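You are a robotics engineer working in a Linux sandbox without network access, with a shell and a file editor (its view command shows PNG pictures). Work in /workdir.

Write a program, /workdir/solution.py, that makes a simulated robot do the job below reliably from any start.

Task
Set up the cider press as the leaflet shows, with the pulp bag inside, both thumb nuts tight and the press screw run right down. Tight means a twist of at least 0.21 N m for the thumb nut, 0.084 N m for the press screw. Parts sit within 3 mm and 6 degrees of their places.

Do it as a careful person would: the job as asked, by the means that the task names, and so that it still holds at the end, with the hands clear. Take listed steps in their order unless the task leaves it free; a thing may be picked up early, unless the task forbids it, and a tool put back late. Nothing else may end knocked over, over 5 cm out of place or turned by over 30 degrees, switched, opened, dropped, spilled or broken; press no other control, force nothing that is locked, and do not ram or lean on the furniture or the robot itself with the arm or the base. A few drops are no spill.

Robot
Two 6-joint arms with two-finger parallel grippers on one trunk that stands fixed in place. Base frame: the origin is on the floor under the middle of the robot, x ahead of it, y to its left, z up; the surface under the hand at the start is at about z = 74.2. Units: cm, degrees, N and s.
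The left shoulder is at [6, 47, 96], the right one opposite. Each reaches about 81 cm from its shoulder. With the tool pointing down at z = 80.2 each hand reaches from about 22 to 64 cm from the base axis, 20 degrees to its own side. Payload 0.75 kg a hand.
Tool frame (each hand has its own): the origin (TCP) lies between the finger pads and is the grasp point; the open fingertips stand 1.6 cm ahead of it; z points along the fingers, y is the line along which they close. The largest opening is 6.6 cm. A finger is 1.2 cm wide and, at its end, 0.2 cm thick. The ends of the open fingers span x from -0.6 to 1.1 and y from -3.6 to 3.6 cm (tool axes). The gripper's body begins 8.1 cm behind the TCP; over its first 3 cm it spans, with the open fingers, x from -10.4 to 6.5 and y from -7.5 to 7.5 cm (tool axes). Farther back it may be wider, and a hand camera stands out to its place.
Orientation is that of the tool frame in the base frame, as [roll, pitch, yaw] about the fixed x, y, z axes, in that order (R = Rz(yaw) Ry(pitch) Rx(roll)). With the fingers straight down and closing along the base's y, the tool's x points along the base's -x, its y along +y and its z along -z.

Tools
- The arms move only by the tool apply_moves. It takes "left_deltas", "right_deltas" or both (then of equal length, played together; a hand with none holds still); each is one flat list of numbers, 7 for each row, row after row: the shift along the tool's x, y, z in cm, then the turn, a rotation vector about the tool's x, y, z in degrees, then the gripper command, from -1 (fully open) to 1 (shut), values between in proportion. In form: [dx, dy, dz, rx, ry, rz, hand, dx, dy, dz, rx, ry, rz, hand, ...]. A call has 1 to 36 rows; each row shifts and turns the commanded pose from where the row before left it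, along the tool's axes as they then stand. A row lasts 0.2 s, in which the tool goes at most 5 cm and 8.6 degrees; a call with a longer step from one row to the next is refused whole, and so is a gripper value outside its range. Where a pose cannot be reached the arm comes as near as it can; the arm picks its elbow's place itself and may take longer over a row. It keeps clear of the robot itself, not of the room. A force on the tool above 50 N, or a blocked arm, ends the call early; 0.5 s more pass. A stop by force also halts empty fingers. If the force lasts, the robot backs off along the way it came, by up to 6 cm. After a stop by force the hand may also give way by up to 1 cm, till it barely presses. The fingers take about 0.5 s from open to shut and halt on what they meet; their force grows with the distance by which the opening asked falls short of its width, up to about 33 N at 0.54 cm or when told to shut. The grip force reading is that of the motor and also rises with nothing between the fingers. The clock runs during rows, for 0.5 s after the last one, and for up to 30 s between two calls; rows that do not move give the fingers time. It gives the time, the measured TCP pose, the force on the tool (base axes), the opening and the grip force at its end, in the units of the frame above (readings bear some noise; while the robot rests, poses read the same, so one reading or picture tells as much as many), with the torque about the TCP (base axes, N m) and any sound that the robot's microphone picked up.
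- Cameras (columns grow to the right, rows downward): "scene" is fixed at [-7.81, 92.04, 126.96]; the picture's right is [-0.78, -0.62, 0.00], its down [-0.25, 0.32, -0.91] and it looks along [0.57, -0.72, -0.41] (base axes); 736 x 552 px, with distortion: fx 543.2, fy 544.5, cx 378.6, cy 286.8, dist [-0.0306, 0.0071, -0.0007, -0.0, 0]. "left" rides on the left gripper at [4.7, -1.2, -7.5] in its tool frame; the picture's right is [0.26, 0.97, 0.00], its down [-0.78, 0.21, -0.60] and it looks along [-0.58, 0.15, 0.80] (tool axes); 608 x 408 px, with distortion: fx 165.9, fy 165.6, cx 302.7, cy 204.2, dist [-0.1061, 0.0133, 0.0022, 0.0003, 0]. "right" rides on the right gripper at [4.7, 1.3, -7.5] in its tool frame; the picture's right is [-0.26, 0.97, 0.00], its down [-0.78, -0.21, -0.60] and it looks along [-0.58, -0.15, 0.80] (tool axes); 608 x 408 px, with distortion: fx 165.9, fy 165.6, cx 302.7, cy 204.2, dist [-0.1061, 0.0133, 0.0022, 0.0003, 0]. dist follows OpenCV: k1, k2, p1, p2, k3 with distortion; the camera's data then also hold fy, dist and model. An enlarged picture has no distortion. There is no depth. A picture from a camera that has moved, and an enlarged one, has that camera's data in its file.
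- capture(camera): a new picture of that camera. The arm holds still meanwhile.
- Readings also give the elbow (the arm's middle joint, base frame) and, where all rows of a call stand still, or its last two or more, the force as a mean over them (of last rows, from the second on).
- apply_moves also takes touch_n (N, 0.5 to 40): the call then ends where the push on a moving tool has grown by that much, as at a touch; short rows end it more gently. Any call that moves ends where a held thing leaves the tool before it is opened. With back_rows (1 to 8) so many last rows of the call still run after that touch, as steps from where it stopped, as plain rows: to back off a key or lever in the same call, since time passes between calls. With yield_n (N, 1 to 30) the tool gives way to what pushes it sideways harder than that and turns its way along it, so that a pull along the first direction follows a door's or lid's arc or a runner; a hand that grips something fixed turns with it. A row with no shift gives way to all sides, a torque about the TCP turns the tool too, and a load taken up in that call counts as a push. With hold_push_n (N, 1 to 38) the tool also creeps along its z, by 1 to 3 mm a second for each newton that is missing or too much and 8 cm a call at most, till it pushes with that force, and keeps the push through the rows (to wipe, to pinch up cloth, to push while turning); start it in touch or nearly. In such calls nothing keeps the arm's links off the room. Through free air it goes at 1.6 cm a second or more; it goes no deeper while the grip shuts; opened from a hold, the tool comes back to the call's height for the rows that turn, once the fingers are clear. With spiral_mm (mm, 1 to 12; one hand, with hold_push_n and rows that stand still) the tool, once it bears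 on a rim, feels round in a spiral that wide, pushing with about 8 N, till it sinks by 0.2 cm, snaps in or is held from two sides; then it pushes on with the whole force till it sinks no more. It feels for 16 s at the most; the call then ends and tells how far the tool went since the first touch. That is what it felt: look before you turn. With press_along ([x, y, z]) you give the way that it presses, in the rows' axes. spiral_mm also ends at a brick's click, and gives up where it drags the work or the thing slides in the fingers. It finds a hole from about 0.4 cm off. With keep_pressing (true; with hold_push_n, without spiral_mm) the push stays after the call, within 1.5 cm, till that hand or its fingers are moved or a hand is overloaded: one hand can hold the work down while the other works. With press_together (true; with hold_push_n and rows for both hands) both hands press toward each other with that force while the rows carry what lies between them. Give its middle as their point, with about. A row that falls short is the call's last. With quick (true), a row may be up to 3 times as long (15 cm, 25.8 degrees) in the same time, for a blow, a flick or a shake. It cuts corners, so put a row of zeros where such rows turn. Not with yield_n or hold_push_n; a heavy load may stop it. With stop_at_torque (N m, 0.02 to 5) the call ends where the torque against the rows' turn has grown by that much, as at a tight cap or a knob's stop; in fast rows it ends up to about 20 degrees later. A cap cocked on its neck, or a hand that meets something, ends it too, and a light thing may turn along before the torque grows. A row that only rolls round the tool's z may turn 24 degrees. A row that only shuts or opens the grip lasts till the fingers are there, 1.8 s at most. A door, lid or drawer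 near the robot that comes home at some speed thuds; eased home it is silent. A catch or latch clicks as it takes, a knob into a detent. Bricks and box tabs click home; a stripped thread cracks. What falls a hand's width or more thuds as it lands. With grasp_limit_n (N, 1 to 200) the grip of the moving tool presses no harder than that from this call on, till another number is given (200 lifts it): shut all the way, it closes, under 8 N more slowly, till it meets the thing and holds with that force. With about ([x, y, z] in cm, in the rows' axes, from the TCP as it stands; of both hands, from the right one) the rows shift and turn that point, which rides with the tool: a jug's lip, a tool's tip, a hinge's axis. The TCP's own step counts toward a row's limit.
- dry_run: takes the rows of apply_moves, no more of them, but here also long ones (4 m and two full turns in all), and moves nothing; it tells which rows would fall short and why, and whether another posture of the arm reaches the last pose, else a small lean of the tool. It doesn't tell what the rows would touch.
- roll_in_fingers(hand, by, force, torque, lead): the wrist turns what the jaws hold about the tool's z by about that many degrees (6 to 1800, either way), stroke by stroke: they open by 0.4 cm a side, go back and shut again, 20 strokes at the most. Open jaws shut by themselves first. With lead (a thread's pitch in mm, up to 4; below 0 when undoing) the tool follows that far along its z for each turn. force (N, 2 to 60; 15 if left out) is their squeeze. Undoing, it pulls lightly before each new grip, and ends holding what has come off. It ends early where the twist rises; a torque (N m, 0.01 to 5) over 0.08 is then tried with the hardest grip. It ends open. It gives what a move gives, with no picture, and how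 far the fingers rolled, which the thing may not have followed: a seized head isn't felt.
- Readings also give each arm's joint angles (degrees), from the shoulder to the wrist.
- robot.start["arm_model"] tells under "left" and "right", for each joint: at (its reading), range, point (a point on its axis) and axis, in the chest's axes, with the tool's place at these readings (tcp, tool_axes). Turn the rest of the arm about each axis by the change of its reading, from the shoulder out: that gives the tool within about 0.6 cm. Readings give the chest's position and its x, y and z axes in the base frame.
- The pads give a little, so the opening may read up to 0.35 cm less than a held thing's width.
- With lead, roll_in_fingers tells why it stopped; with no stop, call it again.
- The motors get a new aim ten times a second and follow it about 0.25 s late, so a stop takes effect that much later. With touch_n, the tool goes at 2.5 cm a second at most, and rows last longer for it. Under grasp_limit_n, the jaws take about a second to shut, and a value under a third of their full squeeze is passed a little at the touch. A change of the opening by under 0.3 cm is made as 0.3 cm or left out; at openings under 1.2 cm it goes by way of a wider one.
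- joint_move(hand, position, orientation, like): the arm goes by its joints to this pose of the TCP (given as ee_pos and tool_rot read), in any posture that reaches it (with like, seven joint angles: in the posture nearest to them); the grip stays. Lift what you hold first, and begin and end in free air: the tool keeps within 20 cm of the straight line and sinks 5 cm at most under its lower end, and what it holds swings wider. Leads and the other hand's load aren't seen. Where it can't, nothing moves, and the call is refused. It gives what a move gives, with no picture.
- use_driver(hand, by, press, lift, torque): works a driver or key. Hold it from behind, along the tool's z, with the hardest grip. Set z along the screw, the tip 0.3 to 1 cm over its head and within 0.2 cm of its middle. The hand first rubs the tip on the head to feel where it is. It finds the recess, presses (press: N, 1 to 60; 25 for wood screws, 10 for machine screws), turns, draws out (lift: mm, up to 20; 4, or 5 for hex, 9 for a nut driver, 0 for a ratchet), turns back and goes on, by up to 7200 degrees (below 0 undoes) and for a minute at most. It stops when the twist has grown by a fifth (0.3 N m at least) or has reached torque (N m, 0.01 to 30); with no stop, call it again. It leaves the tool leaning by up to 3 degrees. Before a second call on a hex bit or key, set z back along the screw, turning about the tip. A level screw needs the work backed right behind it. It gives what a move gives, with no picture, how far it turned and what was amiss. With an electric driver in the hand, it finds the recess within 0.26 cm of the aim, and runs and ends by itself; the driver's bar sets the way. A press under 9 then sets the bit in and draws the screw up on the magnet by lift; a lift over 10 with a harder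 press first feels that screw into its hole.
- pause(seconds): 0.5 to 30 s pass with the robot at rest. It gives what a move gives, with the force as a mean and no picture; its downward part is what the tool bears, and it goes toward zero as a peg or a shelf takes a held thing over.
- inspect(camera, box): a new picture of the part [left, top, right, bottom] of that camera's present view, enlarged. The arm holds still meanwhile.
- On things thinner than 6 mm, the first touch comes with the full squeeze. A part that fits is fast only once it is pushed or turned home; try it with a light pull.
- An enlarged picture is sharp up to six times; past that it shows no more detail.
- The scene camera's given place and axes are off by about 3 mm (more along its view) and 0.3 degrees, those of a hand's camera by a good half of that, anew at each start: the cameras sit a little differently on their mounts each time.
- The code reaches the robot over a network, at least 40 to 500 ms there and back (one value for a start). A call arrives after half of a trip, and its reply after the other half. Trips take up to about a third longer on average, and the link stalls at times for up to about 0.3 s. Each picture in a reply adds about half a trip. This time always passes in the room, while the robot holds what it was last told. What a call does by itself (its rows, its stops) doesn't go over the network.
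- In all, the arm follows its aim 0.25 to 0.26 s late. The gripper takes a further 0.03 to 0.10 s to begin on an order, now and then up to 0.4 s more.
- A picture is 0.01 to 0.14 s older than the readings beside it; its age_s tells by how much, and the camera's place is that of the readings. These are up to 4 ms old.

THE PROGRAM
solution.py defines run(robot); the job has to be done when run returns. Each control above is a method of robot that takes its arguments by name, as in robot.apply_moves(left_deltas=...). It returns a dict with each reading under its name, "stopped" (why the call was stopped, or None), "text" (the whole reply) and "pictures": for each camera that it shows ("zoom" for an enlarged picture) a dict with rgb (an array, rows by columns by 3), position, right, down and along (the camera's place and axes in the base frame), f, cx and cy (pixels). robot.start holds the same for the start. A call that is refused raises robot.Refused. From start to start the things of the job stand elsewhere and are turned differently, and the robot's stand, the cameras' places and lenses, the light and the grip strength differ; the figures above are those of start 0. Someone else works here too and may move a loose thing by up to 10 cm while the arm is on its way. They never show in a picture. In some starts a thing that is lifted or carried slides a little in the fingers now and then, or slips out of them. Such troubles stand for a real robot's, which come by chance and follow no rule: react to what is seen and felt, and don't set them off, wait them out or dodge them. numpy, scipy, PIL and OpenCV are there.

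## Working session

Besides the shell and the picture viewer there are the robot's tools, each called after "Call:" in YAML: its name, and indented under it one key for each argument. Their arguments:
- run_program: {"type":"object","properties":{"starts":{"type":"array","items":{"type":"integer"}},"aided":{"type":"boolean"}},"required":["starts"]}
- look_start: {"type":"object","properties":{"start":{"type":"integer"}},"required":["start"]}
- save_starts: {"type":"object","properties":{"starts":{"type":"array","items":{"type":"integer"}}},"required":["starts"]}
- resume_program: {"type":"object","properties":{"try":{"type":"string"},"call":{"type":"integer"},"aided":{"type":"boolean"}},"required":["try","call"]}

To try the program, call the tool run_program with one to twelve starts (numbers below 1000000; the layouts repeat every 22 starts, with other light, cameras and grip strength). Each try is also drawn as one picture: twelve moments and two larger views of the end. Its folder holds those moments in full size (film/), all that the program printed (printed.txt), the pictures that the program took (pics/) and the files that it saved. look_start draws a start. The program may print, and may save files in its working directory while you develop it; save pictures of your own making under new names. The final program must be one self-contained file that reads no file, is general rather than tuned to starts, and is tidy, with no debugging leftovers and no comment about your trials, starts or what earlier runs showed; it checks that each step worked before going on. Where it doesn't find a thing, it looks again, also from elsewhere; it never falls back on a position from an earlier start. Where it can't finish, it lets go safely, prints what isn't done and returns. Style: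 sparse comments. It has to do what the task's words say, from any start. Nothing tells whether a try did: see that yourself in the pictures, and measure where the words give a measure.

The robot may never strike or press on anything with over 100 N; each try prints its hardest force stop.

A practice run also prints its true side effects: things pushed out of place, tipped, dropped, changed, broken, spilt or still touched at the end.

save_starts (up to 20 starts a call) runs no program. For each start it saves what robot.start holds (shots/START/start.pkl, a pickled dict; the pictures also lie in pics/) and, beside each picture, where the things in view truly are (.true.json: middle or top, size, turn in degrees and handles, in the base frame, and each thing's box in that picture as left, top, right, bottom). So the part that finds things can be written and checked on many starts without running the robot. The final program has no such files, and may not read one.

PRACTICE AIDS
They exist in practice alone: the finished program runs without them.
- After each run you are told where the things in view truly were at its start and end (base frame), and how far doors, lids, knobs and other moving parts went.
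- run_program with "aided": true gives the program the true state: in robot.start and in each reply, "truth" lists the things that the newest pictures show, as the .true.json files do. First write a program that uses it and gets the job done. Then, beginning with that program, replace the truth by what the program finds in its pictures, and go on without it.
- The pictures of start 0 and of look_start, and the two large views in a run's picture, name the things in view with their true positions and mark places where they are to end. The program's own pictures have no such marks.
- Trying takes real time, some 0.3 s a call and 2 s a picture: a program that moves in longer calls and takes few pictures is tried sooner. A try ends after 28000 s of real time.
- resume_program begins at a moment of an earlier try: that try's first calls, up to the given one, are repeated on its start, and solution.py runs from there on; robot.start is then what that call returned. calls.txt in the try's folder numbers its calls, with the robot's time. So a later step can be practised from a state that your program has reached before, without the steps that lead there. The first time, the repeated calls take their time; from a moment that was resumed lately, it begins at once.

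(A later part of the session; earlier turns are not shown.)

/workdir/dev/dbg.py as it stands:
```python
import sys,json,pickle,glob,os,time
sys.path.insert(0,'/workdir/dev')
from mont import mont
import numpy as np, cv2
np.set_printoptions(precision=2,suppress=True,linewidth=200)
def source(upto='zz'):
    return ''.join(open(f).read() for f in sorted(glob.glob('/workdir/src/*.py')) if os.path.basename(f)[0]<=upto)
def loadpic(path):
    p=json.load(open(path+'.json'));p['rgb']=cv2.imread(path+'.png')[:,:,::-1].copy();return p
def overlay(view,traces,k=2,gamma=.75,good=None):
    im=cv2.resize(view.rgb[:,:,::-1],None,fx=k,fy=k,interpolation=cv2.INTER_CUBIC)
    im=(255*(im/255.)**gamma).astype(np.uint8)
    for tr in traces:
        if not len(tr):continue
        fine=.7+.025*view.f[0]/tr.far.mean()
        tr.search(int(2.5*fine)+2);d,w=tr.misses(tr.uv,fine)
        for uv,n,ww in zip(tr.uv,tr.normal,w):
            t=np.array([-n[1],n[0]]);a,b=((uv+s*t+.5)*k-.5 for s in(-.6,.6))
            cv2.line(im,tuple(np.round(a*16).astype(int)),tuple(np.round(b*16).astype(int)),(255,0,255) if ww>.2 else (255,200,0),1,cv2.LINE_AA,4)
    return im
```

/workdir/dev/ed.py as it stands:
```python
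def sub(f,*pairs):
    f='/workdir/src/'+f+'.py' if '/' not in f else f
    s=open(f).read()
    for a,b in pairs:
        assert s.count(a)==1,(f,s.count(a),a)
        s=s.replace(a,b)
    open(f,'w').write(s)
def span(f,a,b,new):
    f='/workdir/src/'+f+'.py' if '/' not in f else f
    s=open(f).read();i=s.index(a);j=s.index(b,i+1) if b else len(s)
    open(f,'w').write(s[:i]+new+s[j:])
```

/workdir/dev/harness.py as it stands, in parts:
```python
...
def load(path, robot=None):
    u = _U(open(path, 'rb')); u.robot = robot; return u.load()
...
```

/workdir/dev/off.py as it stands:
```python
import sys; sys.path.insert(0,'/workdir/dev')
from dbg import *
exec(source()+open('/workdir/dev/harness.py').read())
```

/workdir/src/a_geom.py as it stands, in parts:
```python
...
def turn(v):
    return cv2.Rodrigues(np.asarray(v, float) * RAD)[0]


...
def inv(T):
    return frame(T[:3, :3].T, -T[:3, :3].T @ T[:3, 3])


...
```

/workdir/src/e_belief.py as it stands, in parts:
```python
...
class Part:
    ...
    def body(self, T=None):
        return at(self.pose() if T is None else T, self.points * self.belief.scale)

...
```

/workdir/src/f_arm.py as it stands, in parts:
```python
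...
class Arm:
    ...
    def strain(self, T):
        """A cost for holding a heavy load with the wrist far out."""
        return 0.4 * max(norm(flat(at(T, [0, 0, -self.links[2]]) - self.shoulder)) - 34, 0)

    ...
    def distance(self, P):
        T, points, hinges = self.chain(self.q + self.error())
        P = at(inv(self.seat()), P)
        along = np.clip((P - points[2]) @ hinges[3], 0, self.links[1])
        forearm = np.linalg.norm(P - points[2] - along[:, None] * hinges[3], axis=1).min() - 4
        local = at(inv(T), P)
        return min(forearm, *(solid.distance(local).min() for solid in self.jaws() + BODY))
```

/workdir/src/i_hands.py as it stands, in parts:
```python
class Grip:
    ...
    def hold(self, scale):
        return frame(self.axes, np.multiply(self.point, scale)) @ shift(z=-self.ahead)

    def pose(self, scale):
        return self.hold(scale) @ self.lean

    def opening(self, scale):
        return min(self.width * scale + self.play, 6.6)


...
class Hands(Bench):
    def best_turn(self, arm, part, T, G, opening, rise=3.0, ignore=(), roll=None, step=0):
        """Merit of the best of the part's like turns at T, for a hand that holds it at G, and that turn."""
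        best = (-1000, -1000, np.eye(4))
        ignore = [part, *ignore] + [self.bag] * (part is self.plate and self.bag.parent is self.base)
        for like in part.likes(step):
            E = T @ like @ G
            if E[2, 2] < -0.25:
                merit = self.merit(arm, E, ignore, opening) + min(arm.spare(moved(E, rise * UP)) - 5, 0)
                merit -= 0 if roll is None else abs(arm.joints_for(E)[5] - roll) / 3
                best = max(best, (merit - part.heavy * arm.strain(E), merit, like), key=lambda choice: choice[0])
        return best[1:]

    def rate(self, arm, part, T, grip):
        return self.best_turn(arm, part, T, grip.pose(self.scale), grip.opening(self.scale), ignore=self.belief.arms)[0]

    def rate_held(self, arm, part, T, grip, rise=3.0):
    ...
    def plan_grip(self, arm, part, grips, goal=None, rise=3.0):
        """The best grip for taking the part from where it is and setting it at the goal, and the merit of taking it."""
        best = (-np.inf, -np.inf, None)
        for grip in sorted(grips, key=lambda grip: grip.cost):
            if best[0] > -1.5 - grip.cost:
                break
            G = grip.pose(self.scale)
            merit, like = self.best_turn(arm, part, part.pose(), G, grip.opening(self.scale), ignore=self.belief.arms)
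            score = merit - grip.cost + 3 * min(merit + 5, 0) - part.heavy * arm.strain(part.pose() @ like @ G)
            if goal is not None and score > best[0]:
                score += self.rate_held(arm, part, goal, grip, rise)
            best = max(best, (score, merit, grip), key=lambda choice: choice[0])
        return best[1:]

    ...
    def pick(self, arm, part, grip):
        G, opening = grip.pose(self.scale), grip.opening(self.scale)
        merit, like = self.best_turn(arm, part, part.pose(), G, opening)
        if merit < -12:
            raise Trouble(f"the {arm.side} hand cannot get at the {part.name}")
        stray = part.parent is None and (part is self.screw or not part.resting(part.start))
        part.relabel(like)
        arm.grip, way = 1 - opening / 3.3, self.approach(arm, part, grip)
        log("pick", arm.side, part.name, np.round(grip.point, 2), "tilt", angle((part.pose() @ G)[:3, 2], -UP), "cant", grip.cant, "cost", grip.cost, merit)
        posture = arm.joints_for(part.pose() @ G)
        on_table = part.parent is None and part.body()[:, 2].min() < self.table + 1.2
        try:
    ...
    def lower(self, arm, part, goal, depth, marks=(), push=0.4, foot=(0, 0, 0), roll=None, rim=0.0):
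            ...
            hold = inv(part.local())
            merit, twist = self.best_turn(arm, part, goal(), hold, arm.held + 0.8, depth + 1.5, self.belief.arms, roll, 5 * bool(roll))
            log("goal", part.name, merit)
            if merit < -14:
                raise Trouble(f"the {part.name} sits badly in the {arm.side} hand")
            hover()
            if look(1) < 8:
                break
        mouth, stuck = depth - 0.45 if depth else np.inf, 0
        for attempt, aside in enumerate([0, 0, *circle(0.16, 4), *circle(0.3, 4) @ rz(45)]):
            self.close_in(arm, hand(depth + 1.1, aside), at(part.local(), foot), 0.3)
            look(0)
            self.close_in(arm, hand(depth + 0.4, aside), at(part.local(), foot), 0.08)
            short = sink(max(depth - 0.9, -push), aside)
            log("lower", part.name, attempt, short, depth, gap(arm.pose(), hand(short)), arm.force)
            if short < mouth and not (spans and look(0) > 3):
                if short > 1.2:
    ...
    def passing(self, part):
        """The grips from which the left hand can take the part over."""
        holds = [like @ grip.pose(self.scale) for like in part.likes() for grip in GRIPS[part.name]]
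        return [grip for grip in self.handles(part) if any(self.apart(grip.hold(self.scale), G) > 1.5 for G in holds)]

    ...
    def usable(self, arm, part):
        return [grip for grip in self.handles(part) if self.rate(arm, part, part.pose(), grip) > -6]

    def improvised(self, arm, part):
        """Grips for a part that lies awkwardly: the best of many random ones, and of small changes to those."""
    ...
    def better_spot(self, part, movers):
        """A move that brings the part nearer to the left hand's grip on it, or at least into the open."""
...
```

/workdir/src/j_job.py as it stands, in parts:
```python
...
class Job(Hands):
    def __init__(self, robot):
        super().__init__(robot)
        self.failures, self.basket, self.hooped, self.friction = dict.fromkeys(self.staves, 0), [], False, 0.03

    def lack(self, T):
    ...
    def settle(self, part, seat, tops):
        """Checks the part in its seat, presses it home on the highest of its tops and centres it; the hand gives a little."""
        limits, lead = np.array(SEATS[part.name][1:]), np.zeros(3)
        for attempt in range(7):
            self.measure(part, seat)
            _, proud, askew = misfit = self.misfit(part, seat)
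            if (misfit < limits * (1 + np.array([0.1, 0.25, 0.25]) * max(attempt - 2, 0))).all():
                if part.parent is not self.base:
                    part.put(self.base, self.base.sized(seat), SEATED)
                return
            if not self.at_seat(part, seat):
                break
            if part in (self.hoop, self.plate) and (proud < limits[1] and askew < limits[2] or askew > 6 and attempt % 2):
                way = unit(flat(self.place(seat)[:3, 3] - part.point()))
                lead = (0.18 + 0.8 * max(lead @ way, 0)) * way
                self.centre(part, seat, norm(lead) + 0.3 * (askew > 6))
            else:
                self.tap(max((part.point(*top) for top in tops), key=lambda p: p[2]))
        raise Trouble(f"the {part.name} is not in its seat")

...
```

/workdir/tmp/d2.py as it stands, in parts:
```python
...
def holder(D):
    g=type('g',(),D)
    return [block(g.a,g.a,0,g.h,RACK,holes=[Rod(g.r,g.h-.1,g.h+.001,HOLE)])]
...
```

```bash
cd /workdir; export OMP_NUM_THREADS=1 OPENBLAS_NUM_THREADS=1; cat > tmp/e1.py <<'E'
import sys; sys.path.insert(0,'dev')
from ed import *
sub('i_hands',
('''    def opening(self, scale):
        return min(self.width''','''    def swing(self, scale):
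        return self.pose(scale) @ inv(self.hold(scale)) if self.cant > 1 else None

    def opening(self, scale):
        return min(self.width'''),
('''ignore=(), roll=None, step=0):
        """Merit of the best of the part's like turns at T, for a hand that holds it at G, and that turn."""
''','''ignore=(), roll=None, step=0, swing=None):
        """Merit of the best of the part's like turns at T, for a hand that holds it at G, and that turn.

        A part that swings as the pads shut must keep off the screw's holder."""
'''),
('''                best = max(best, (merit - part.heavy''','''                if swing is not None and merit > -12 and self.holder.known:
                    before, after = (self.holder.distance(part.body(pose)) for pose in (T, T @ like @ swing))
                    merit += 20 * min(after - min(before, 1), 0)
                best = max(best, (merit - part.heavy'''),
('''    def rate(self, arm, part, T, grip):
        return self.best_turn(arm, part, T, grip.pose(self.scale), grip.opening(self.scale), ignore=self.belief.arms)[0]
''','''    def best_take(self, arm, part, T, grip, ignore=()):
        return self.best_turn(arm, part, T, grip.pose(self.scale), grip.opening(self.scale), 3.0, ignore, swing=grip.swing(self.scale))

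    def rate(self, arm, part, T, grip):
        return self.best_take(arm, part, T, grip, self.belief.arms)[0]
'''),
('''            G = grip.pose(self.scale)
            merit, like = self.best_turn(arm, part, part.pose(), G, grip.opening(self.scale), ignore=self.belief.arms)
            score = merit - grip.cost + 3 * min(merit + 5, 0) - part.heavy * arm.strain(part.pose() @ like @ G)
''','''            merit, like = self.best_take(arm, part, part.pose(), grip, self.belief.arms)
            score = merit - grip.cost + 3 * min(merit + 5, 0) - part.heavy * arm.strain(part.pose() @ like @ grip.pose(self.scale))
'''),
('''        merit, like = self.best_turn(arm, part, part.pose(), G, opening)
''','''        merit, like = self.best_take(arm, part, part.pose(), grip)
'''))
E
python3 tmp/e1.py
cat > tmp/p5.py <<'E'
import sys,re,glob,time; sys.path.insert(0,'/workdir/dev')
from off import *
J=load(glob.glob('runs/048_start138/cp_*_nut1.pkl')[0]); part=J.screw; arm=J.right
print(J.holder.distance(part.body()))
t=time.time()
m,g=J.plan_grip(J.right,part,J.passing(part)); print(m,g.point,g.cant)
mv=J.better_spot(part,{a:J.usable(a,part) for a in (J.left,J.right)})
print('usable',mv and (mv[0].side,mv[2][:3,3],[(np.round(g.point,1),round(g.cant)) for g in mv[3]]),time.time()-t)
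mv=J.better_spot(part,{a:J.improvised(a,part) for a in (J.left,J.right)})
print('impro',mv and (mv[0].side,mv[2][:3,3],[(np.round(g.point,1),round(g.cant),round(J.rate(mv[0],part,part.pose(),g),1)) for g in mv[3]]),time.time()-t)
E
python3 tmp/p5.py
```

```text
1.5367841032693876
-17.171698638698995 [-3.06  0.3   0.03] 0.0
usable None 0.7629220485687256
#0 t0 improvised left [] 0
#0 t0 improvised right [-1.8, -2.0, -2.1, -2.2, -2.2] 258
impro ('right', array([ 49.49, -14.14,   1.29]), [(array([3.2, 0. , 0. ]), 1, np.float64(-1.8)), (array([2.6, 0. , 0. ]), 7, np.float64(-1.7)), (array([3.3, 0. , 0. ]), 8, np.float64(-1.9)), (array([3.8, 0. , 0. ]), 0, np.float64(-2.2)), (array([3.5, 0. , 0. ]), 0, np.float64(-2.2)), (array([2.8, 0. , 0. ]), 12, np.float64(-1.7)), (array([3.4, 0. , 0. ]), 9, np.float64(-2.1)), (array([3., 0., 0.]), 0, np.float64(-2.5)), (array([3.2, 0. , 0. ]), 3, np.float64(-2.5)), (array([3.3, 0. , 0. ]), 0, np.float64(-2.7)), (array([3.7, 0. , 0. ]), 2, np.float64(-2.7)), (array([3., 0., 0.]), 4, np.float64(-2.9)), (array([2.7, 0. , 0. ]), 0, np.float64(-3.1)), (array([3.5, 0. , 0. ]), 8, np.float64(-2.8)), (array([2.7, 0. , 0. ]), 1, np.float64(-3.3)), (array([2.5, 0. , 0. ]), 3, np.float64(-3.8)), (array([2.6, 0. , 0. ]), 24, np.float64(-2.8)), (array([3.3, 0. , 0. ]), 0, np.float64(-5.5))]) 4.331993341445923
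```

```bash
cd /workdir; grep -h "lower hoop" runs/04[5678]_*/log.txt | awk '{print $5, $6, $7}' | awk '{printf "%s %.2f %.2f\n",$1,$2,$3}' | sort | tr '\n' ';'; echo; grep -n "def hoop_solids" -A12 src/d_parts.py;  grep -n "def stave_solids" -A10 src/d_parts.py; head -20 src/d_parts.py; grep -n "lower hoop\|seated hoop\|check_seat hoop\|MISHAP" runs/048_start139/log.txt | sed -n 1,60p | cut -c1-200 | grep -i hoop | head
```

```text
0 -0.01 0.72;0 -0.03 0.73;0 -0.03 0.73;0 -0.03 0.74;0 -0.03 0.79;0 -0.08 0.00;0 -0.16 0.77;0 -0.20 0.00;0 0.00 0.74;0 0.00 0.79;0 0.00 0.80;0 0.01 0.77;0 0.03 0.77;0 0.03 0.79;0 0.04 0.74;0 0.04 0.74;0 0.04 0.74;0 0.04 0.79;0 0.06 0.76;0 0.06 0.78;0 0.08 0.74;0 0.08 0.77;0 0.08 0.81;0 0.09 0.73;0 0.09 0.80;0 0.10 0.72;0 0.10 0.74;0 0.11 0.74;0 0.14 0.80;0 0.14 0.81;0 0.15 0.74;0 0.15 0.75;0 0.15 0.76;0 0.15 0.78;0 0.15 0.80;0 0.18 0.80;0 0.19 0.74;0 0.35 0.73;1 0.28 0.73;2 0.11 0.73;
44:def hoop_solids():
45-    flange = HOOP_HEIGHT - 0.23
46-    eye = [Rod(4.85, -9, 9, STEEL, traced=False), Rod(4.85, flange - 0.001, HOOP_HEIGHT + 0.001, STEEL)]
47-    return [Rod(6.45, flange, HOOP_HEIGHT, STEEL, holes=eye),
48-            Rod(6.45, 0, flange, STEEL, holes=[Rod(6.2, -1, 9, HOLE, traced=False)])]
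49-
50-
51-def bag_solids():
52-    return [Rod(4.24, 0.4, 8.65, CLOTH), Rod(3.97, 8.65, 9.6, CLOTH), Rod(0.92, 10.25, 10.72, RED),
53-            Rod(0.78, 9.6, 11.6, CLOTH, traced=False), Rod(1.1, 11.6, 11.87, CLOTH)]
54-
55-
56-def plate_solids():
33:def stave_solids():
34-    shaft, core = block(1.252, 0.482, 0.22, STAVE_LENGTH - 0.22, WOOD), block(1.13, 0.355, 0, STAVE_LENGTH, WOOD)
35-    stave = Hull(np.r_[shaft.points, core.points], WOOD, creases=True)
36-    stave.lines = shaft.lines + core.lines[:8]
37-    return [stave]
38-
39-
40-def rack_solids():
41-    return [block(13.45, 6.0, 0, 1.03, RACK)] + [block(13.45, 1.22, 1.03, 2.6, RACK, T=shift(y=y)) for y in (-3.84, 3.84)]
42-
43-


# ---------------------------------------------------------------- the kit, for a beam 26 cm long

POST, POST_TOP, STUD_TOP, RING, RING_TOP, POCKET_FLOOR = 11.11, 16.0, 18.72, 5.327, 4.76, 2.62
STAVE_LENGTH, HOOP_HEIGHT, PLATE_HEIGHT, BEAM_HEIGHT, NUT_HEIGHT, SCREW_LENGTH = 11.55, 1.86, 2.77, 1.5, 1.35, 9.6
POCKETS = [frame(rz(108 + 36 * k), RING * bearing(18 + 36 * k)) for k in range(10)]
SLOTS = [shift(5.4 * (k // 2 - 2), 3.84 * (-1) ** k, 1.0) for k in range(10)]


def base_solids():
    def wall(z0, z1, material, mouths=(), **kw):
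        inner = Prism(circle(4.704, 10)[:, :2], z0 - 1, z1 + 1, DARK, traced=False)
        return Prism(circle(6.515, 10)[:, :2], z0, z1, material, holes=[inner, *mouths], **kw)

    throat = RING_TOP - 0.22
    funnel = [(a * (1.293 + e), b * (0.517 + e), throat + e) for a in (-1, 1) for b in (-1, 1) for e in (-0.01, 0.24)]
    top = wall(throat, RING_TOP, SHINY, [Hull(funnel, SHINY, T=T, traced=False) for T in POCKETS])
    top.lines = top.lines[:10] + Prism(circle(4.704, 10)[:, :2], 0, RING_TOP, DARK).lines[:10]
    top.lines += [at(T, line) for T in POCKETS for line in block(1.293, 0.517, 0, throat, HOLE).lines[:4]]
1659:#831 t1572 lower hoop 0 0.34722400735365966 0.7322323807191414 [-0.14  0.02 -0.01  0.31  0.08 -0.43] [0.2 0.4 4.5]
1676:#841 t1598 lower hoop 1 0.2848296541490498 0.7322323807191414 [-0.25  0.05  0.03  0.3   0.57 -0.04] [-0.2  0.   3.9]
1699:#854 t1645 lower hoop 2 0.10648649229763407 0.7322323807191414 [-0.25  0.02  0.01  0.25  0.29 -0.02] [-0.3 -0.3  2.7]
1700:#854 t1645 seated hoop 0.10648649229763407 [-0.25  0.02  0.01  0.25  0.29 -0.02] [-0.3 -0.3  2.7]
1704:#858 t1650 check_seat hoop 1 0.9411764705882353 0.6526505351066589 [0.74 0.48 4.22]
1716:#867 t1664 check_seat hoop 1 0.9660377358490566 0.7305700778961182 [0.68 0.05 0.38]
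1737:#880 t1685 check_seat hoop 1 0.9771863117870723 0.7250294089317322 [0.38 0.01 2.15]
1766:#897 t1711 check_seat hoop 1 0.9895833333333334 0.7318575382232666 [0.24 0.06 1.61]
1795:#914 t1738 check_seat hoop 1 0.9824561403508771 0.7126613259315491 [0.39 0.05 1.03]
1816:#927 t1761 check_seat hoop 1 0.975609756097561 0.716111421585083 [0.1  0.07 1.93]
```

```bash
cd /workdir; sed -n 1640,1704p runs/048_start139/log.txt | cut -c1-190; grep -n "check_seat stave" runs/048_start139/log.txt | cut -c1-140 | tail -16
```

```text
#820 t1539 mv l 3 [50.86 35.01 76.14] err [ 0.04  0.03 -0.07] dq [-0.06  0.97 -0.15 -0.2  -0.91 -0.11] qerr [ 0.04  0.18 -0.19  0.02  0.1   0.04] F [-3.  0.  1.] 
#820 t1539 close_in [-0.04 -0.03  0.07] [-0.04 -0.08  0.02]
#821 t1540 grip hoop 1.51 1.5897165631509291
#822 t1542 mv l 6 [50.84 35.11 79.34] err [-0.12  0.19 -0.32] dq [ 0.02 -4.07 -0.41  0.01  4.48  0.  ] qerr [ 0.11  0.21  0.35  0.22 -0.36 -0.35] F [ 0. -0. -4.] 
#822 t1542 goal hoop -1.3864986685882832
#823 t1549 mv l 28 [28.06  7.34 91.84] err [-0.26  0.16 -0.38] dq [-45.68 -13.68  -4.23  -0.18  17.1  -10.92] qerr [-0.44 -0.03  0.81  0.61 -0.41 -0.44] F [ 0.  0. -0.] 
#824 t1549   ob 422 l f268 hoop 0.85 [ 0.04  0.11  0.28  0.47 -1.44 -0.63] TE[ 0.18 -0.08 -0.06] tilt 2/2 base 0.84 [ 0.01  0.02  0.01 -0.01  0.02 -0.46] TE[ 0.06 -0.07 -0.06] tilt 0/0
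#825 t1551 mv l 3 [28.45  7.47 91.36] err [ 0.09  0.37 -0.42] dq [ 1.05  0.66 -0.9  -2.09  0.19  1.29] qerr [ 0.05  0.16  0.59  0.7  -0.13 -0.23] F [-2.  3. -2.] 
#825 t1551 close_in [-0.1  -0.41 -0.25] [-0.88  0.25 -0.05]
#826 t1552 mv l 3 [28.54  7.08 91.2 ] err [ 0.19 -0.02  0.01] dq [-0.05  0.22  0.01 -0.71 -0.85  0.25] qerr [ 0.07 -0.01 -0.01  0.29 -0.3  -0.01] F [-2.  3. -2.] 
#826 t1552 close_in [-0.2   0.02 -0.04] [0.14 0.4  0.01]
#827 t1552   ob 423 l f256 hoop 0.72 [ 0.06  0.06  0.15  0.63 -1.26 -0.06] TE[ 0.18 -0.01  0.07] tilt 0/2 base 0.82 [ 0.   -0.    0.   -0.03  0.02 -0.07] TE[ 0.07 -0.05 -0.06] tilt 0/0
#828 t1552      follow_slide 0.7393939393939394  TE[ 0.18 -0.02  0.07] tilt 0/2
#828 t1552 slid hoop 0.7239263803680982 0.7393939393939394 [ 0.02  0.07 -0.14 -1.55 -0.07 -6.32]
#829 t1568 mv l 5 [28.05  7.6  90.94] err [ 0.04 -0.   -0.16] dq [ 0.51 -1.05  1.98 -1.89 -0.53  7.58] qerr [-0.03  0.16  0.06  0.18 -0.2   0.01] F [ 2. -3. -2.] 
#829 t1568 close_in [-0.05  0.01 -0.46] [-0.1   0.13  0.11]
#830 t1570 mv l 3 [28.01  7.7  90.57] err [-0.01  0.1   0.08] dq [ 0.03  0.26  0.5  -0.2  -0.77  0.04] qerr [ 0.12 -0.17  0.13 -0.15  0.11  0.41] F [-0. -0. -1.] 
#830 t1570 close_in [ 0.   -0.07 -0.06] [ 0.04 -0.14  0.25]
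#831 t1572 mv l 6 [28.15  7.58 89.72] err [ 0.14 -0.02  0.44] dq [-0.12  1.06  0.94  0.1  -2.06 -0.29] qerr [ 0.18 -0.38 -0.28 -0.09  0.34 -0.24] F [0. 0. 4.] 
#831 t1572 lower hoop 0 0.34722400735365966 0.7322323807191414 [-0.14  0.02 -0.01  0.31  0.08 -0.43] [0.2 0.4 4.5]
#832 t1573 mv l 4 [28.07  7.64 90.94] err [ 0.06  0.04 -0.25] dq [-0.17 -0.98 -1.45  0.17  2.75  0.04] qerr [ 0.11  0.08  0.38 -0.06 -0.57 -0.12] F [ 0. -1. -4.] 
#833 t1573   ob 424 l f259 hoop 0.72 [ 0.03  0.08 -0.12  1.15 -2.1   0.99] TE[0.24 0.   0.03] tilt 1/2 base 0.84 [-0.02  0.01  0.   -0.01  0.03 -0.01] TE[ 0.06 -0.03 -0.06] tilt 0/0
#834 t1573      follow_slide 0.8376623376623377  TE[ 0.33 -0.13 -0.05] tilt 1/4
#834 t1573 slid hoop 0.7189542483660131 0.8376623376623377 [-0.05  0.15  0.2  -3.29 -1.57  0.8 ]
#835 t1590 mv l 4 [28.16  7.59 92.47] err [0.08 0.04 0.15] dq [ 1.37  0.49 -3.29 -3.16  4.78  1.61] qerr [-0.01  0.06 -0.43  0.33  0.56 -0.06] F [-3.  4. -3.] 
#835 t1590 close_in [-0.09 -0.05 -0.78] [-0.33  0.13  0.12]
#836 t1591 mv l 3 [28.15  7.46 91.86] err [ 0.08 -0.09  0.15] dq [ 0.01  0.31  1.04 -0.36 -1.54  0.17] qerr [ 0.09  0.1  -0.45 -0.14  0.31 -0.22] F [-0. -1. -1.] 
#836 t1591 close_in [-0.06  0.07 -0.13] [ 0.09 -0.11 -0.32]
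#837 t1591   ob 425 l f261 hoop 0.87 [-0.11  0.03 -0.12  0.27  2.39 -1.56] TE[ 0.22 -0.03 -0.2 ] tilt 3/3 base 0.82 [ 0.02 -0.01  0.01 -0.02 -0.01  0.02] TE[ 0.07 -0.02 -0.06] tilt 0/0
#838 t1593 mv l 4 [28.03  7.36 91.74] err [-0.12 -0.05  0.18] dq [-0.98 -0.87  1.84  2.14 -2.76 -2.72] qerr [-0.02 -0.36  0.23 -0.34 -0.18 -0.27] F [ 2. -2.  0.] 
#838 t1593 close_in [ 0.15  0.04 -0.75] [ 0.42 -0.12 -0.37]
#839 t1595 mv l 4 [28.04  7.46 90.87] err [-0.11  0.04 -0.1 ] dq [ 0.02  0.75  0.36  0.31 -0.79  0.35] qerr [-0.02 -0.13  0.42 -0.16 -0.33  0.18] F [-0.  0.  0.] 
#839 t1595 close_in [ 0.11 -0.03  0.11] [ 0.12 -0.09  0.12]
#840 t1596 mv l 2 [28.19  7.39 90.9 ] err [ 0.03 -0.03 -0.06] dq [ 0.02  0.13 -0.41  0.17  0.33 -0.19] qerr [ 0.08  0.34 -0.41 -0.14  0.44  0.17] F [-2.  3. -2.] 
#840 t1596 close_in [-0.02  0.02  0.07] [-0.22 -0.31  0.07]
#841 t1598 mv l 5 [28.4   7.36 90.09] err [ 0.25 -0.05  0.34] dq [-0.09  0.51  1.52  0.07 -2.39  0.01] qerr [ 0.09 -0.29 -0.24  0.35 -0.04 -0.08] F [-0.  0.  4.] 
#841 t1598 lower hoop 1 0.2848296541490498 0.7322323807191414 [-0.25  0.05  0.03  0.3   0.57 -0.04] [-0.2  0.   3.9]
#842 t1600 mv l 5 [28.25  7.51 91.54] err [ 0.09  0.09 -0.13] dq [-0.08 -1.02 -1.55 -0.25  3.13 -0.2 ] qerr [ 0.05  0.03  0.2   0.27 -0.22 -0.28] F [-0. -0. -4.] 
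#843 t1600   ob 426 l f264 hoop 0.39 [ 0.  0.  0.  0. -0. -0.] TE[ 0.22 -0.07 -0.58] tilt 19/0 base 0.64 [ 0.01 -0.01  0.01 -0.02 -0.   -0.02] TE[ 0.08 -0.02 -0.06] tilt 0/0
#844 t1600      follow_slide 0.7432432432432432  TE[ 0.22 -0.06 -0.09] tilt 19/19
#844 t1600 slid hoop 0.3888888888888889 0.7432432432432432 [ 0.29  0.03 -0.54 -4.08 18.66  2.96]
#845 t1620 mv l 9 [28.49  7.64 92.25] err [0.12 0.04 0.01] dq [  1.99 -10.83  17.58  -7.22 -24.88   3.99] qerr [ 0.29  0.17 -0.28 -0.36  0.41  0.6 ] F [ 2. -4. -2.] 
#845 t1620 close_in [-0.11 -0.02 -0.6 ] [-0.05 -0.25  0.21]
#846 t1622 mv l 3 [28.4   7.6  91.59] err [ 0.03 -0.01 -0.05] dq [-0.29  0.34  0.83  0.16 -1.44 -0.32] qerr [-0.11  0.01  0.1   0.36 -0.27 -0.25] F [ 0.  0. -2.] 
#846 t1622 close_in [-0.04  0.    0.03] [-0.05  0.29 -0.02]
#847 t1622   ob 427 l f258 hoop 0.60 [ 0.01 -0.04  0.04 -0.48 -0.14  0.01] TE[ 0.25 -0.09 -0.02] tilt 0/1 base 0.75 [-0.02 -0.01  0.    0.    0.04  0.17] TE[ 0.08 -0.03 -0.05] tilt 0/0
#848 t1622      follow_slide 0.7253521126760564  TE[ 0.21 -0.08 -0.04] tilt 0/0
#848 t1622 slid hoop 0.60431654676259 0.7253521126760564 [-0.01 -0.05 -0.03  0.72  0.38  0.98]
#849 t1639 mv l 3 [28.43  7.45 91.44] err [-0.03 -0.05 -0.04] dq [-0.35  0.08  0.06  0.93 -0.62 -2.23] qerr [-0.   -0.04  0.22 -0.31 -0.42  0.42] F [ 1. -1. -0.] 
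#849 t1639 close_in [ 0.02  0.08 -0.55] [0.3  0.07 0.18]
#850 t1640 mv l 3 [28.42  7.59 90.89] err [-0.05  0.09  0.02] dq [-0.    0.57  0.3   0.1  -0.61 -0.13] qerr [-0.04 -0.13  0.12  0.21  0.11 -0.25] F [ 0.  0. -0.] 
#850 t1640 close_in [ 0.05 -0.1  -0.03] [-0.15  0.01 -0.07]
#851 t1641 mv l 1 [28.44  7.41 90.84] err [-0.03 -0.09 -0.04] dq [ 0.04  0.13 -0.12 -0.21 -0.11  0.25] qerr [-0.16  0.06  0.03  0.17 -0.29 -0.15] F [-1.  1. -1.] 
#851 t1641 close_in [0.01 0.1  0.03] [0.08 0.2  0.05]
#852 t1642 mv l 1 [28.29  7.6  90.77] err [-0.17  0.09 -0.11] dq [ 0.16 -0.06 -0.03 -0.17  0.29  0.15] qerr [-0.1   0.05  0.05  0.04  0.4  -0.17] F [-2.  2. -2.] 
#852 t1642 close_in [ 0.19 -0.11  0.11] [-0.4  -0.33  0.03]
#853 t1643 mv l 2 [28.48  7.53 90.84] err [ 0.01  0.02 -0.03] dq [ 0.1  -0.05 -0.05 -0.04 -0.4   0.17] qerr [-0.02  0.05 -0.04  0.19  0.09 -0.21] F [-1.  0. -2.] 
#853 t1643 close_in [-0.01 -0.04  0.02] [-0.15  0.01 -0.07]
#854 t1645 mv l 5 [28.55  7.49 89.84] err [ 0.09 -0.02  0.18] dq [ 0.01  1.07  1.03 -0.65 -2.16  0.83] qerr [ 0.04 -0.23  0.04  0.1  -0.17 -0.01] F [-0. -0.  3.] 
#854 t1645 lower hoop 2 0.10648649229763407 0.7322323807191414 [-0.25  0.02  0.01  0.25  0.29 -0.02] [-0.3 -0.3  2.7]
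#854 t1645 seated hoop 0.10648649229763407 [-0.25  0.02  0.01  0.25  0.29 -0.02] [-0.3 -0.3  2.7]
#856 t1648 mv l 6 [29.16  7.88 93.97] err [-0.02 -0.01  0.19] dq [ 0.89 -3.39 -3.55  0.98  6.96 -0.81] qerr [ 0.01 -0.28  0.08 -0.14 -0.09 -0.05] F [-1. -1. -3.] 
#857 t1650 mv l 6 [ 34.43  10.46 104.23] err [ 0.16  0.07 -0.07] dq [  3.93   1.86 -24.6   10.05  29.66  -1.05] qerr [ 0.15  0.02  0.13  0.13 -0.24 -0.16] F [-1.  2. -0.] 
#858 t1650   ob 428 l f318 hoop 0.94 [ 0.77 -0.    0.51  2.22  3.62  0.01] TE[ 0.08 -0.13 -0.29] tilt 3/4 base 0.76 [-0.02 -0.01  0.02 -0.    0.04  0.01] TE[ 0.08 -0.05 -0.03] tilt 0/0
#858 t1650 check_seat hoop 1 0.9411764705882353 0.6526505351066589 [0.74 0.48 4.22]
497:#245 t441 check_seat stave 0 0.9113300492610837 0.5144681930541992 [0.04 0.06 0.4 ]
578:#287 t508 check_seat stave 0 0.9207920792079208 0.6126776337623596 [0.07 0.06 0.9 ]
670:#332 t579 check_seat stave 0 0.9195979899497487 0.7088850140571594 [0.02 0.04 0.65]
755:#376 t647 check_seat stave 0 0.8564356435643564 0.7491077184677124 [0.03 0.04 0.71]
923:#457 t817 check_seat stave 0 0.9137055837563451 0.7705335021018982 [0.04 0.05 0.52]
1048:#528 t957 check_seat stave 0 0.9154228855721394 0.7817890048027039 [0.05 0.02 0.72]
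1124:#569 t1033 check_seat stave 0 0.8916256157635468 0.7091085910797119 [0.01 0.05 0.41]
1450:#729 t1368 check_seat stave 0 0.8452380952380952 0.4294052720069885 [0.04 0.03 0.38]
1554:#775 t1462 check_seat stave 0 0.8947368421052632 0.5016615390777588 [0.01 0.03 0.52]
1626:#812 t1520 check_seat stave 0 0.867816091954023 0.5486972332000732 [0.02 0.05 0.73]
```

```bash
cd /workdir; cat > tmp/e2.py <<'E'
import sys; sys.path.insert(0,'dev')
from ed import *
sub('i_hands',("mouth, stuck = depth - 0.45 if depth else np.inf, 0","mouth, stuck = depth - 0.45 if depth and part is not self.hoop else np.inf, 0"))
E
python3 tmp/e2.py; grep -B1 "check_seat hoop\|MISHAP" runs/048_start142/log.txt | grep -v "^--" | sed -E 's/([0-9]\.[0-9]{2})[0-9]+/\1/g' | sed -E 's/ob [0-9]+ l f[0-9]+ hoop [0-9.]+ \[[^]]*\]//; s/base [0-9.]+ \[[^]]*\]//' | cut -c1-130 | paste - - | cut -c1-220; grep "tap\|centre" runs/048_start142/log.txt | awk '{print $1,$3}' | tr '\n' ' '; for r in runs/048_*; do echo -n "$(grep -c 'check_seat hoop' $r/log.txt) "; done
```

```text
#84 t165   ! apply_moves stopped in row 16 (left hand): the held thing left the tool; the commanded pose is now the measured one	#84 t165 MISHAP Dropped('the nut slipped from the left hand') make_room:2302>shift_part:207
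#621 t1121   ! apply_moves heard: thud | stopped in row 13 (right hand): the held thing left the tool; the commanded pose is now t	#621 t1121 MISHAP Dropped('the stave slipped from the right hand') fit_stave:2428>seat_st
#712 t1330    TE[-0.2  -0.23 -0.39] tilt 2/3  TE[-0.36 -0.07 -0.21] tilt 0/0	#712 t1330 check_seat hoop 1 0.88 0.85 [0.6  0.83 2.58]
#721 t1346    TE[-0.22 -0.14 -0.25] tilt 1/1  TE[-0.36 -0.08 -0.2 ] tilt 0/0	#721 t1346 check_seat hoop 1 0.96 0.86 [0.44 0.05 0.74]
#735 t1372    TE[-0.24 -0.11 -0.23] tilt 1/1  TE[-0.38 -0.08 -0.19] tilt 0/0	#735 t1372 check_seat hoop 1 0.98 0.85 [0.42 0.06 0.87]
#749 t1399    TE[-0.29 -0.11 -0.24] tilt 1/0  TE[-0.39 -0.06 -0.18] tilt 0/0	#749 t1399 check_seat hoop 1 0.96 0.85 [0.24 0.05 0.3 ]
#768 t1430    TE[-0.31 -0.09 -0.27] tilt 0/1  TE[-0.37 -0.08 -0.18] tilt 0/0	#768 t1430 check_seat hoop 1 0.96 0.85 [0.17 0.01 1.31]
#801 t1503    TE[-0.26 -0.1  -0.28] tilt 0/1  TE[-0.32 -0.08 -0.17] tilt 0/0	#801 t1503 check_seat hoop 1 0.96 0.84 [0.18 0.01 0.69]
#813 t1525    TE[-0.26 -0.16 -0.27] tilt 0/1  TE[-0.31 -0.12 -0.17] tilt 0/0	#813 t1525 check_seat hoop 1 0.97 0.84 [0.17 0.01 0.63]
#828 t1554    TE[-0.16 -0.23 -0.38] tilt 3/1  TE[-0.32 -0.12 -0.16] tilt 0/0	#828 t1554 check_seat hoop 1 0.90 0.85 [0.42 0.08 0.57]
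#842 t1577    TE[-0.28 -0.13 -0.31] tilt 2/2  TE[-0.41 -0.09 -0.16] tilt 0/0	#842 t1577 check_seat hoop 1 0.98 0.86 [0.31 0.05 1.63]
#858 t1603    TE[-0.21 -0.16 -0.34] tilt 2/2  TE[-0.4  -0.09 -0.14] tilt 0/0	#858 t1603 check_seat hoop 1 0.93 0.86 [0.24 0.   2.17]
#871 t1628    TE[-0.26 -0.12 -0.3 ] tilt 2/2  TE[-0.41 -0.09 -0.13] tilt 0/0	#871 t1628 check_seat hoop 1 0.97 0.85 [0.32 0.04 1.64]
#884 t1651    TE[-0.26 -0.18 -0.3 ] tilt 2/2  TE[-0.4  -0.09 -0.13] tilt 0/0	#884 t1651 check_seat hoop 1 0.98 0.87 [0.29 0.03 1.64]
#896 t1674 mv l 6 [37.21 20.94 93.4 ] err [-0.11  0.09  0.07] dq [ 0.   -3.06 -3.81 -0.    6.87  0.01] qerr [ 0.08 -0.19  0.14 -0.	#896 t1674 MISHAP Trouble('the hoop is not in its seat') fill:2446>fit_hoop:2441>mount:24
#902 t1684    TE[-0.31 -0.14 -0.31] tilt 2/2  TE[-0.37 -0.1  -0.14] tilt 0/0	#902 t1684 check_seat hoop 1 0.97 0.86 [0.31 0.03 1.71]
#915 t1706    TE[-0.26 -0.09 -0.29] tilt 2/2  TE[-0.38 -0.08 -0.13] tilt 0/0	#915 t1706 check_seat hoop 1 0.97 0.85 [0.28 0.05 1.56]
#927 t1729    TE[-0.3  -0.15 -0.3 ] tilt 2/2  TE[-0.4  -0.1  -0.15] tilt 0/0	#927 t1729 check_seat hoop 1 0.99 0.83 [0.3  0.05 1.73]
#940 t1753    TE[-0.3  -0.13 -0.31] tilt 2/2  TE[-0.38 -0.11 -0.15] tilt 0/0	#940 t1753 check_seat hoop 1 0.98 0.85 [0.28 0.05 1.64]
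#954 t1780    TE[-0.32 -0.13 -0.31] tilt 2/2  TE[-0.39 -0.1  -0.16] tilt 0/0	#954 t1780 check_seat hoop 1 0.98 0.86 [0.31 0.06 1.57]
#968 t1804    TE[-0.26 -0.15 -0.27] tilt 1/2  TE[-0.38 -0.09 -0.15] tilt 0/0	#968 t1804 check_seat hoop 1 0.98 0.83 [0.36 0.08 1.85]
#980 t1828    TE[-0.25 -0.11 -0.21] tilt 1/1  TE[-0.34 -0.1  -0.13] tilt 0/0	#980 t1828 check_seat hoop 1 0.98 0.83 [0.29 0.03 1.4 ]
#992 t1851 mv l 6 [45.27 17.09 93.16] err [ 0.04  0.12 -0.17] dq [ 0.   -2.14 -4.26  0.    6.4  -0.01] qerr [ 0.15  0.09  0.17 -0.	#992 t1851 MISHAP Trouble('the hoop is not in its seat') fill:2446>fit_hoop:2441>mount:24
#998 t1862    TE[-0.27 -0.17 -0.22] tilt 1/2  TE[-0.37 -0.12 -0.13] tilt 0/0	#998 t1862 check_seat hoop 1 0.97 0.84 [0.29 0.01 1.72]
#1013 t1888    TE[-0.25 -0.18 -0.23] tilt 1/2  TE[-0.32 -0.16 -0.13] tilt 0/0	#1013 t1888 check_seat hoop 1 0.96 0.86 [0.26 0.   1.57]
#1028 t1916    TE[-0.26 -0.15 -0.22] tilt 1/2  TE[-0.32 -0.16 -0.14] tilt 0/0	#1028 t1916 check_seat hoop 1 0.97 0.84 [0.27 0.03 1.54]
#1044 t1948    TE[-0.2  -0.26 -0.34] tilt 2/1  TE[-0.33 -0.14 -0.13] tilt 0/0	#1044 t1948 check_seat hoop 1 0.91 0.83 [0.26 0.1  1.17]
#1056 t1968    TE[-0.28 -0.14 -0.27] tilt 0/1  TE[-0.39 -0.09 -0.15] tilt 0/0	#1056 t1968 check_seat hoop 1 0.96 0.85 [0.12 0.02 0.47]
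#1065 t1984   ! apply_moves stopped in row 8 (left hand): the held thing left the tool; the commanded pose is now the measured one	#1065 t1984 MISHAP Dropped('the plate slipped from the left hand') fill:2445>mount:2411>f
#1101 t2061    TE[-0.26 -0.13 -0.3 ] tilt 0/1  TE[-0.37 -0.09 -0.17] tilt 0/0	#1101 t2061 check_seat hoop 1 0.97 0.87 [0.11 0.03 0.5 ]
#1103 t2067   ob 407 l f189 beam 0.35 [0. 0. 0. 0. 0. 0.] TE[ 2.08  7.84 -0.1 ] tilt 0/0	#1103 t2067 MISHAP Trouble('the beam is not where it was') mount:2411>fetch:2146>pick:1762>sight:1736 
#717 tap #728 centre #729 centre #730 centre #731 centre #742 centre #743 centre #744 centre #745 centre #761 centre #762 centre #763 centre #764 centre #808 centre #809 centre #820 centre #821 centre #822 centre #823 centre #824 centre #835 centre #836 centre #837 centre #838 centre #852 centre #853 centre #854 centre #866 centre #867 centre #878 centre #879 centre #880 centre #892 centre #893 centre #894 centre #910 centre #911 centre #922 centre #923 centre #934 centre #935 centre #936 centre #948 centre #949 centre #950 centre #962 centre #963 centre #964 centre #975 centre #976 centre #987 centre #988 centre #989 centre #990 centre #1008 centre #1009 centre #1021 centre #1022 centre #1023 centre #1024 centre #1035 centre #1036 centre #1037 centre #1038 centre #1039 centre #1040 centre #1051 centre #1052 centre 5 6 5 6 7 5 25 7 5 4 6 4 
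```

```bash
cd /workdir; awk '/^#801 /,/^#884 /' runs/048_start142/log.txt | grep "centre\|check_seat\| ob " | sed -E 's/([0-9]\.[0-9]{2})[0-9]+/\1/g' | cut -c1-200; grep -n "hoop" runs/048_start142/printed.txt | head; grep -n "def glide" -A28 src/f_arm.py
```

```text
#801 t1503   ob 357 l f334 hoop 0.97 [ 0.18 -0.1  -0.01  0.23  0.72  0.  ] TE[-0.26 -0.1  -0.28] tilt 0/1 base 0.85 [-0.06 -0.   -0.   -0.    0.07  0.  ] TE[-0.32 -0.08 -0.17] tilt 0/0
#801 t1503 check_seat hoop 1 0.96 0.84 [0.18 0.01 0.69]
#803 t1507   ob 358 l f246 hoop 0.76 [ 0.03 -0.03  0.09  0.61 -1.19  0.  ] TE[-0.32 -0.09 -0.2 ] tilt 0/1 base 0.71 [ 0.05 -0.03  0.01  0.04 -0.04  0.01] TE[-0.3  -0.12 -0.17] tilt 0/0
#808 t1516 centre [-0.31 -0.06  0.  ] [0. 0. 0.] [ 3.3 -2.1 -0.9] 2.99
#809 t1518 centre [-0.12 -0.28  0.  ] [-0.41 -0.08  0.  ] [ 6.7 -3.2  0.3] 3.02
#813 t1525   ob 359 l f337 hoop 0.98 [ 0.17 -0.03  0.    0.04  0.69  0.02] TE[-0.26 -0.16 -0.27] tilt 0/1 base 0.82 [-0.07 -0.    0.   -0.01  0.06  0.02] TE[-0.31 -0.12 -0.17] tilt 0/0
#813 t1525 check_seat hoop 1 0.97 0.84 [0.17 0.01 0.63]
#815 t1528   ob 360 l f241 hoop 0.81 [ 0.    0.01  0.02  0.49 -0.61  0.08] TE[-0.32 -0.13 -0.25] tilt 0/0 base 0.71 [-0.    0.03 -0.01  0.09  0.01  0.08] TE[-0.31 -0.13 -0.16] tilt 0/0
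#820 t1537 centre [-0.37 -0.3   0.  ] [0. 0. 0.] [ 5.1 -2.5  0. ] 3.02
#821 t1539 centre [-0.21 -0.25  0.  ] [-0.45 -0.36  0.  ] [ 6.6 -1.8  0.6] 3.02
#822 t1542 centre [-0.19 -0.32  0.  ] [-0.72 -0.69  0.  ] [4.9 0.7 2.5] 3.04
#823 t1544 centre [-0.11  0.12  0.  ] [-0.96 -1.09  0.  ] [4.8 1.9 2.4] 3.04
#824 t1547 centre [0.26 0.13 0.  ] [-1.14 -0.9   0.  ] [ 5.2 -0.2  2. ] 3.02
#828 t1554   ob 361 l f338 hoop 0.91 [-0.4  -0.07  0.09 -0.54  0.08 -0.05] TE[-0.16 -0.23 -0.38] tilt 3/1 base 0.85 [-0.06  0.05  0.01  0.03  0.04 -0.05] TE[-0.32 -0.12 -0.16] tilt 0/0
#828 t1554 check_seat hoop 1 0.90 0.85 [0.42 0.08 0.57]
#830 t1557   ob 362 l f286 hoop 0.83 [-0.09  0.07  0.07  0.82 -1.15  0.09] TE[-0.31 -0.15 -0.3 ] tilt 3/1 base 0.88 [-0.11  0.07 -0.02  0.06 -0.02  0.08] TE[-0.42 -0.1  -0.16] tilt 0/0
#835 t1566 centre [ 0.21 -0.01  0.  ] [0. 0. 0.] [-2.9  2.2  0. ] 2.99
#836 t1567 centre [0.08 0.05 0.  ] [ 0.31 -0.02  0.  ] [-4.8  3.3  0. ] 2.99
#837 t1569 centre [0.04 0.01 0.  ] [0.47 0.09 0.  ] [-4.1  2.9  0.1] 3.02
#838 t1571 centre [-0.02  0.01  0.  ] [0.6  0.13 0.  ] [-4.8  2.3  0.8] 3.02
#842 t1577   ob 363 l f334 hoop 0.98 [ 0.17  0.26  0.07 -1.48 -0.76 -0.05] TE[-0.28 -0.13 -0.31] tilt 2/2 base 0.82 [ 0.06  0.    0.02 -0.02 -0.05 -0.05] TE[-0.41 -0.09 -0.16] tilt 0/0
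#842 t1577 check_seat hoop 1 0.98 0.86 [0.31 0.05 1.63]
#844 t1580   ob 364 l f246 hoop 0.97 [-0.02  0.01  0.05  0.39  0.2   0.11] TE[-0.34 -0.08 -0.25] tilt 2/1 base 0.87 [-0.04  0.03  0.01  0.04  0.05  0.11] TE[-0.41 -0.08 -0.15] tilt 0/0
#852 t1593 centre [-0.01 -0.35  0.  ] [0. 0. 0.] [-3.2  3.4 -0.4] 2.99
#853 t1595 centre [-0.03 -0.06  0.  ] [-0.02 -0.45  0.  ] [-3.1  3.6  0.9] 2.99
#854 t1597 centre [-0.04  0.01  0.  ] [-0.1  -0.61  0.  ] [-1.9  3.9  0.6] 3.02
#858 t1603   ob 365 l f336 hoop 0.94 [-0.08  0.08  0.02 -2.17 -0.45 -0.05] TE[-0.21 -0.16 -0.34] tilt 2/2 base 0.81 [ 0.05 -0.03  0.02 -0.04 -0.05 -0.05] TE[-0.4  -0.09 -0.14] tilt 0/0
#858 t1603 check_seat hoop 1 0.93 0.86 [0.24 0.   2.17]
#860 t1608   ob 366 l f299 hoop 0.91 [-0.06  0.06  0.14  1.31 -0.37  0.02] TE[-0.33 -0.12 -0.19] tilt 2/1 base 0.89 [-0.02  0.07 -0.    0.16 -0.03  0.01] TE[-0.43 -0.1  -0.14] tilt 0/0
#866 t1618 centre [ 0.05 -0.39  0.  ] [0. 0. 0.] [-4.4  4.   1.2] 3.02
#867 t1620 centre [-0.02  0.05  0.  ] [ 0.06 -0.49  0.  ] [-5.3  5.2  2.4] 3.04
#871 t1628   ob 367 l f334 hoop 0.97 [ 0.1   0.27  0.05 -1.56 -0.63 -0.09] TE[-0.26 -0.12 -0.3 ] tilt 2/2 base 0.81 [ 0.06  0.    0.02 -0.02 -0.05 -0.09] TE[-0.41 -0.09 -0.13] tilt 0/0
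#871 t1628 check_seat hoop 1 0.97 0.85 [0.32 0.04 1.64]
#873 t1631   ob 368 l f247 hoop 0.98 [-0.    0.02  0.03  0.42  0.25  0.03] TE[-0.29 -0.07 -0.24] tilt 2/1 base 0.83 [-0.03  0.03 -0.02  0.04  0.09  0.03] TE[-0.4  -0.09 -0.14] tilt 0/0
#878 t1640 centre [-0.13 -0.45  0.  ] [0. 0. 0.] [-3.2  4.1  0.6] 3.02
#879 t1642 centre [-0.17 -0.14  0.  ] [-0.16 -0.54  0.  ] [-2.3  4.7  0.7] 3.02
#880 t1644 centre [-0.06 -0.    0.  ] [-0.4  -0.75  0.  ] [2.1 2.3 0.5] 3.04
#884 t1651   ob 369 l f336 hoop 0.99 [-0.05  0.2   0.05 -1.46 -0.83 -0.06] TE[-0.26 -0.18 -0.3 ] tilt 2/2 base 0.83 [ 0.02 -0.01  0.02 -0.03 -0.02 -0.06] TE[-0.4  -0.09 -0.13] tilt 0/0
3:the hoop is not in its seat.
4:the hoop is not in its seat.
210:    def glide(self, T, speed=3.0, **options):
211-        path = self.line(T, speed)
212-        if np.abs(np.diff([self.q] + path, axis=0)).max() > 60:
213-            raise Trouble(f"the {self.side} wrist cannot follow")
214-        return self.follow(path, **options)
215-
216-    def pulling(self, T, force):
217-        """The joint angles to ask for so that the hand stands at T while it exerts this force."""
218-        q = self.joints_for(T)
219-        tool, points, hinges = self.chain(q)
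220-        return q + self.GIVE * (np.cross(tool[:3, 3] - points, force) * hinges).sum(1) / 100
221-
222-    def off(self, T):
223-        d = gap(self.pose(), T)
224-        return norm(d[:3]) + 0.1 * norm(d[3:])
225-
226-    def fingers(self, opening, squeeze=200):
227-        self.grip = float(np.clip(1 - opening / 3.3, -1, 1))
228-        self.call("apply_moves", **{self.side + "_deltas": [0] * 6 + [self.grip]}, grasp_limit_n=squeeze)
229-
230-    def roll(self, to, step=23.5, **options):
231-        """Turns the last joint alone; tells whether it was stopped."""
232-        by = to - self.command[5]
233-        n = int(abs(by) / step) + 1
234-        self.command, self.way[5] = np.r_[self.command[:5], to], np.sign(by)
235-        rows = [0, 0, 0, 0, 0, float(by / n), self.grip] * n
236-        return bool(self.call("apply_moves", **{self.side + "_deltas": rows}, **options)["stopped"])
237-
238-    def spare(self, T):
```

```bash
cd /workdir; cat > tmp/e3.py <<'E'
import sys; sys.path.insert(0,'dev')
from ed import *
sub('j_job',("""* max(attempt - 2, 0))).all():
""","""* max(attempt - 2, 2 * (part in self.settled)))).all():
                self.settled.add(part)
"""),
("""        self.failures, self.basket, self.hooped, self.friction = dict.fromkeys(self.staves, 0), [], False, 0.03
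""","""        self.failures, self.basket, self.settled = dict.fromkeys(self.staves, 0), [], set()
        self.hooped, self.friction = False, 0.03
"""))
E
python3 tmp/e3.py; grep -n "MISHAP" runs/048_start145/log.txt | cut -c1-220; grep -n "def load" -B2 -A22 dev/harness.py | head -60
```

```text
889:#475 t822 MISHAP Trouble('no clear way for the left arm') fit_stave:2428>seat_stave:2421>mount:2413>lower:1869>hover:1860>travel:1343 best -0.8; start [38.  3. 91.] rack 1.7/1.7 room 36 [-51.  34.  70. -11.  68.  50.
1396:#790 t1359 MISHAP Dropped('the nut slipped from the left hand') run_down:2530>start_nut:2498>lower:1895>close_in:1705>glide:942>_follow:2699>follow:889>call:844 
1592:#922 t1598 MISHAP Trouble('the right arm was stopped') run_down:2527>fetch:2130>hand_over:1991>travel:1346 best 0.0; start [40. -0. 80.] rack 0.8/0.8 room 20 [ 62.  50.  64. -27.  61.  75.]; end [ 33.  -5. 108.] arm
1612:#935 t1645 MISHAP Trouble('the screw sits badly in the right hand') recover:2590>free_hands:2587>shift_part:2076>set_down:1910>lower:1868 
1620:#940 t1672 MISHAP Trouble('the screw sits badly in the right hand') recover:2590>free_hands:2587>shift_part:2076>set_down:1910>lower:1868 
1628:#944 t1693 MISHAP Trouble('the screw sits badly in the right hand') recover:2590>free_hands:2587>shift_part:2076>set_down:1910>lower:1868 
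1633:#947 t1718 MISHAP Dropped('the screw slipped from the right hand') recover:2590>free_hands:2587>shift_part:2076>set_down:1910>lower:1869>hover:1860>travel:1345>_follow:2699>follow:889>call:844 
16-def dump(o, path):
17-    with open(path, 'wb') as f: _P(f).dump(o)
18:def load(path, robot=None):
19-    u = _U(open(path, 'rb')); u.robot = robot; return u.load()
20-_vi = View.__init__
21-def _vinit(s, picture): _vi(s, picture); s.pic = picture
22-def _vset(s, st): _vinit(s, st[0]); s.__dict__.update(st[1])
23-View.__init__ = _vinit; View.__setstate__ = _vset
24-View.__getstate__ = lambda s: (s.pic, {k: v for k, v in s.__dict__.items() if k not in ('pic', 'rgb', 'smooth', 'gx', 'gy', 'maps')})
25-class Rec:
26-    n = 0; t = 0; truth = None; stage = ''
27-    def __init__(s, robot): s.r = robot; s.start = robot.start; s.Refused = robot.Refused; s.log = open('replies.txt', 'w'); s.t0 = time.time()
28-    def __getattr__(s, name):
29-        def f(**k):
30-            Rec.n += 1
31-            try: r = getattr(s.r, name)(**k)
32-            except s.Refused as e: print('REFUSED', Rec.n, name, e); raise
33-            Rec.t = r.get('time', Rec.t); Rec.truth = r.get('truth', Rec.truth); Rec.last = r
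35-            notes = [l for l in r['text'].split('\n') if l and not l.startswith(('stops so far', 'time', 'left_', 'right_', 'chest', 'left joints', 'right joints', 'truth', 'picture', 'Picture'))] if name not in ('capture', 'inspect') else []
36-            if notes: log('  !', name, ' | '.join(notes)[:400])
37-            return r
38-        return f
39-_logf = None
40-def log(*a):
```

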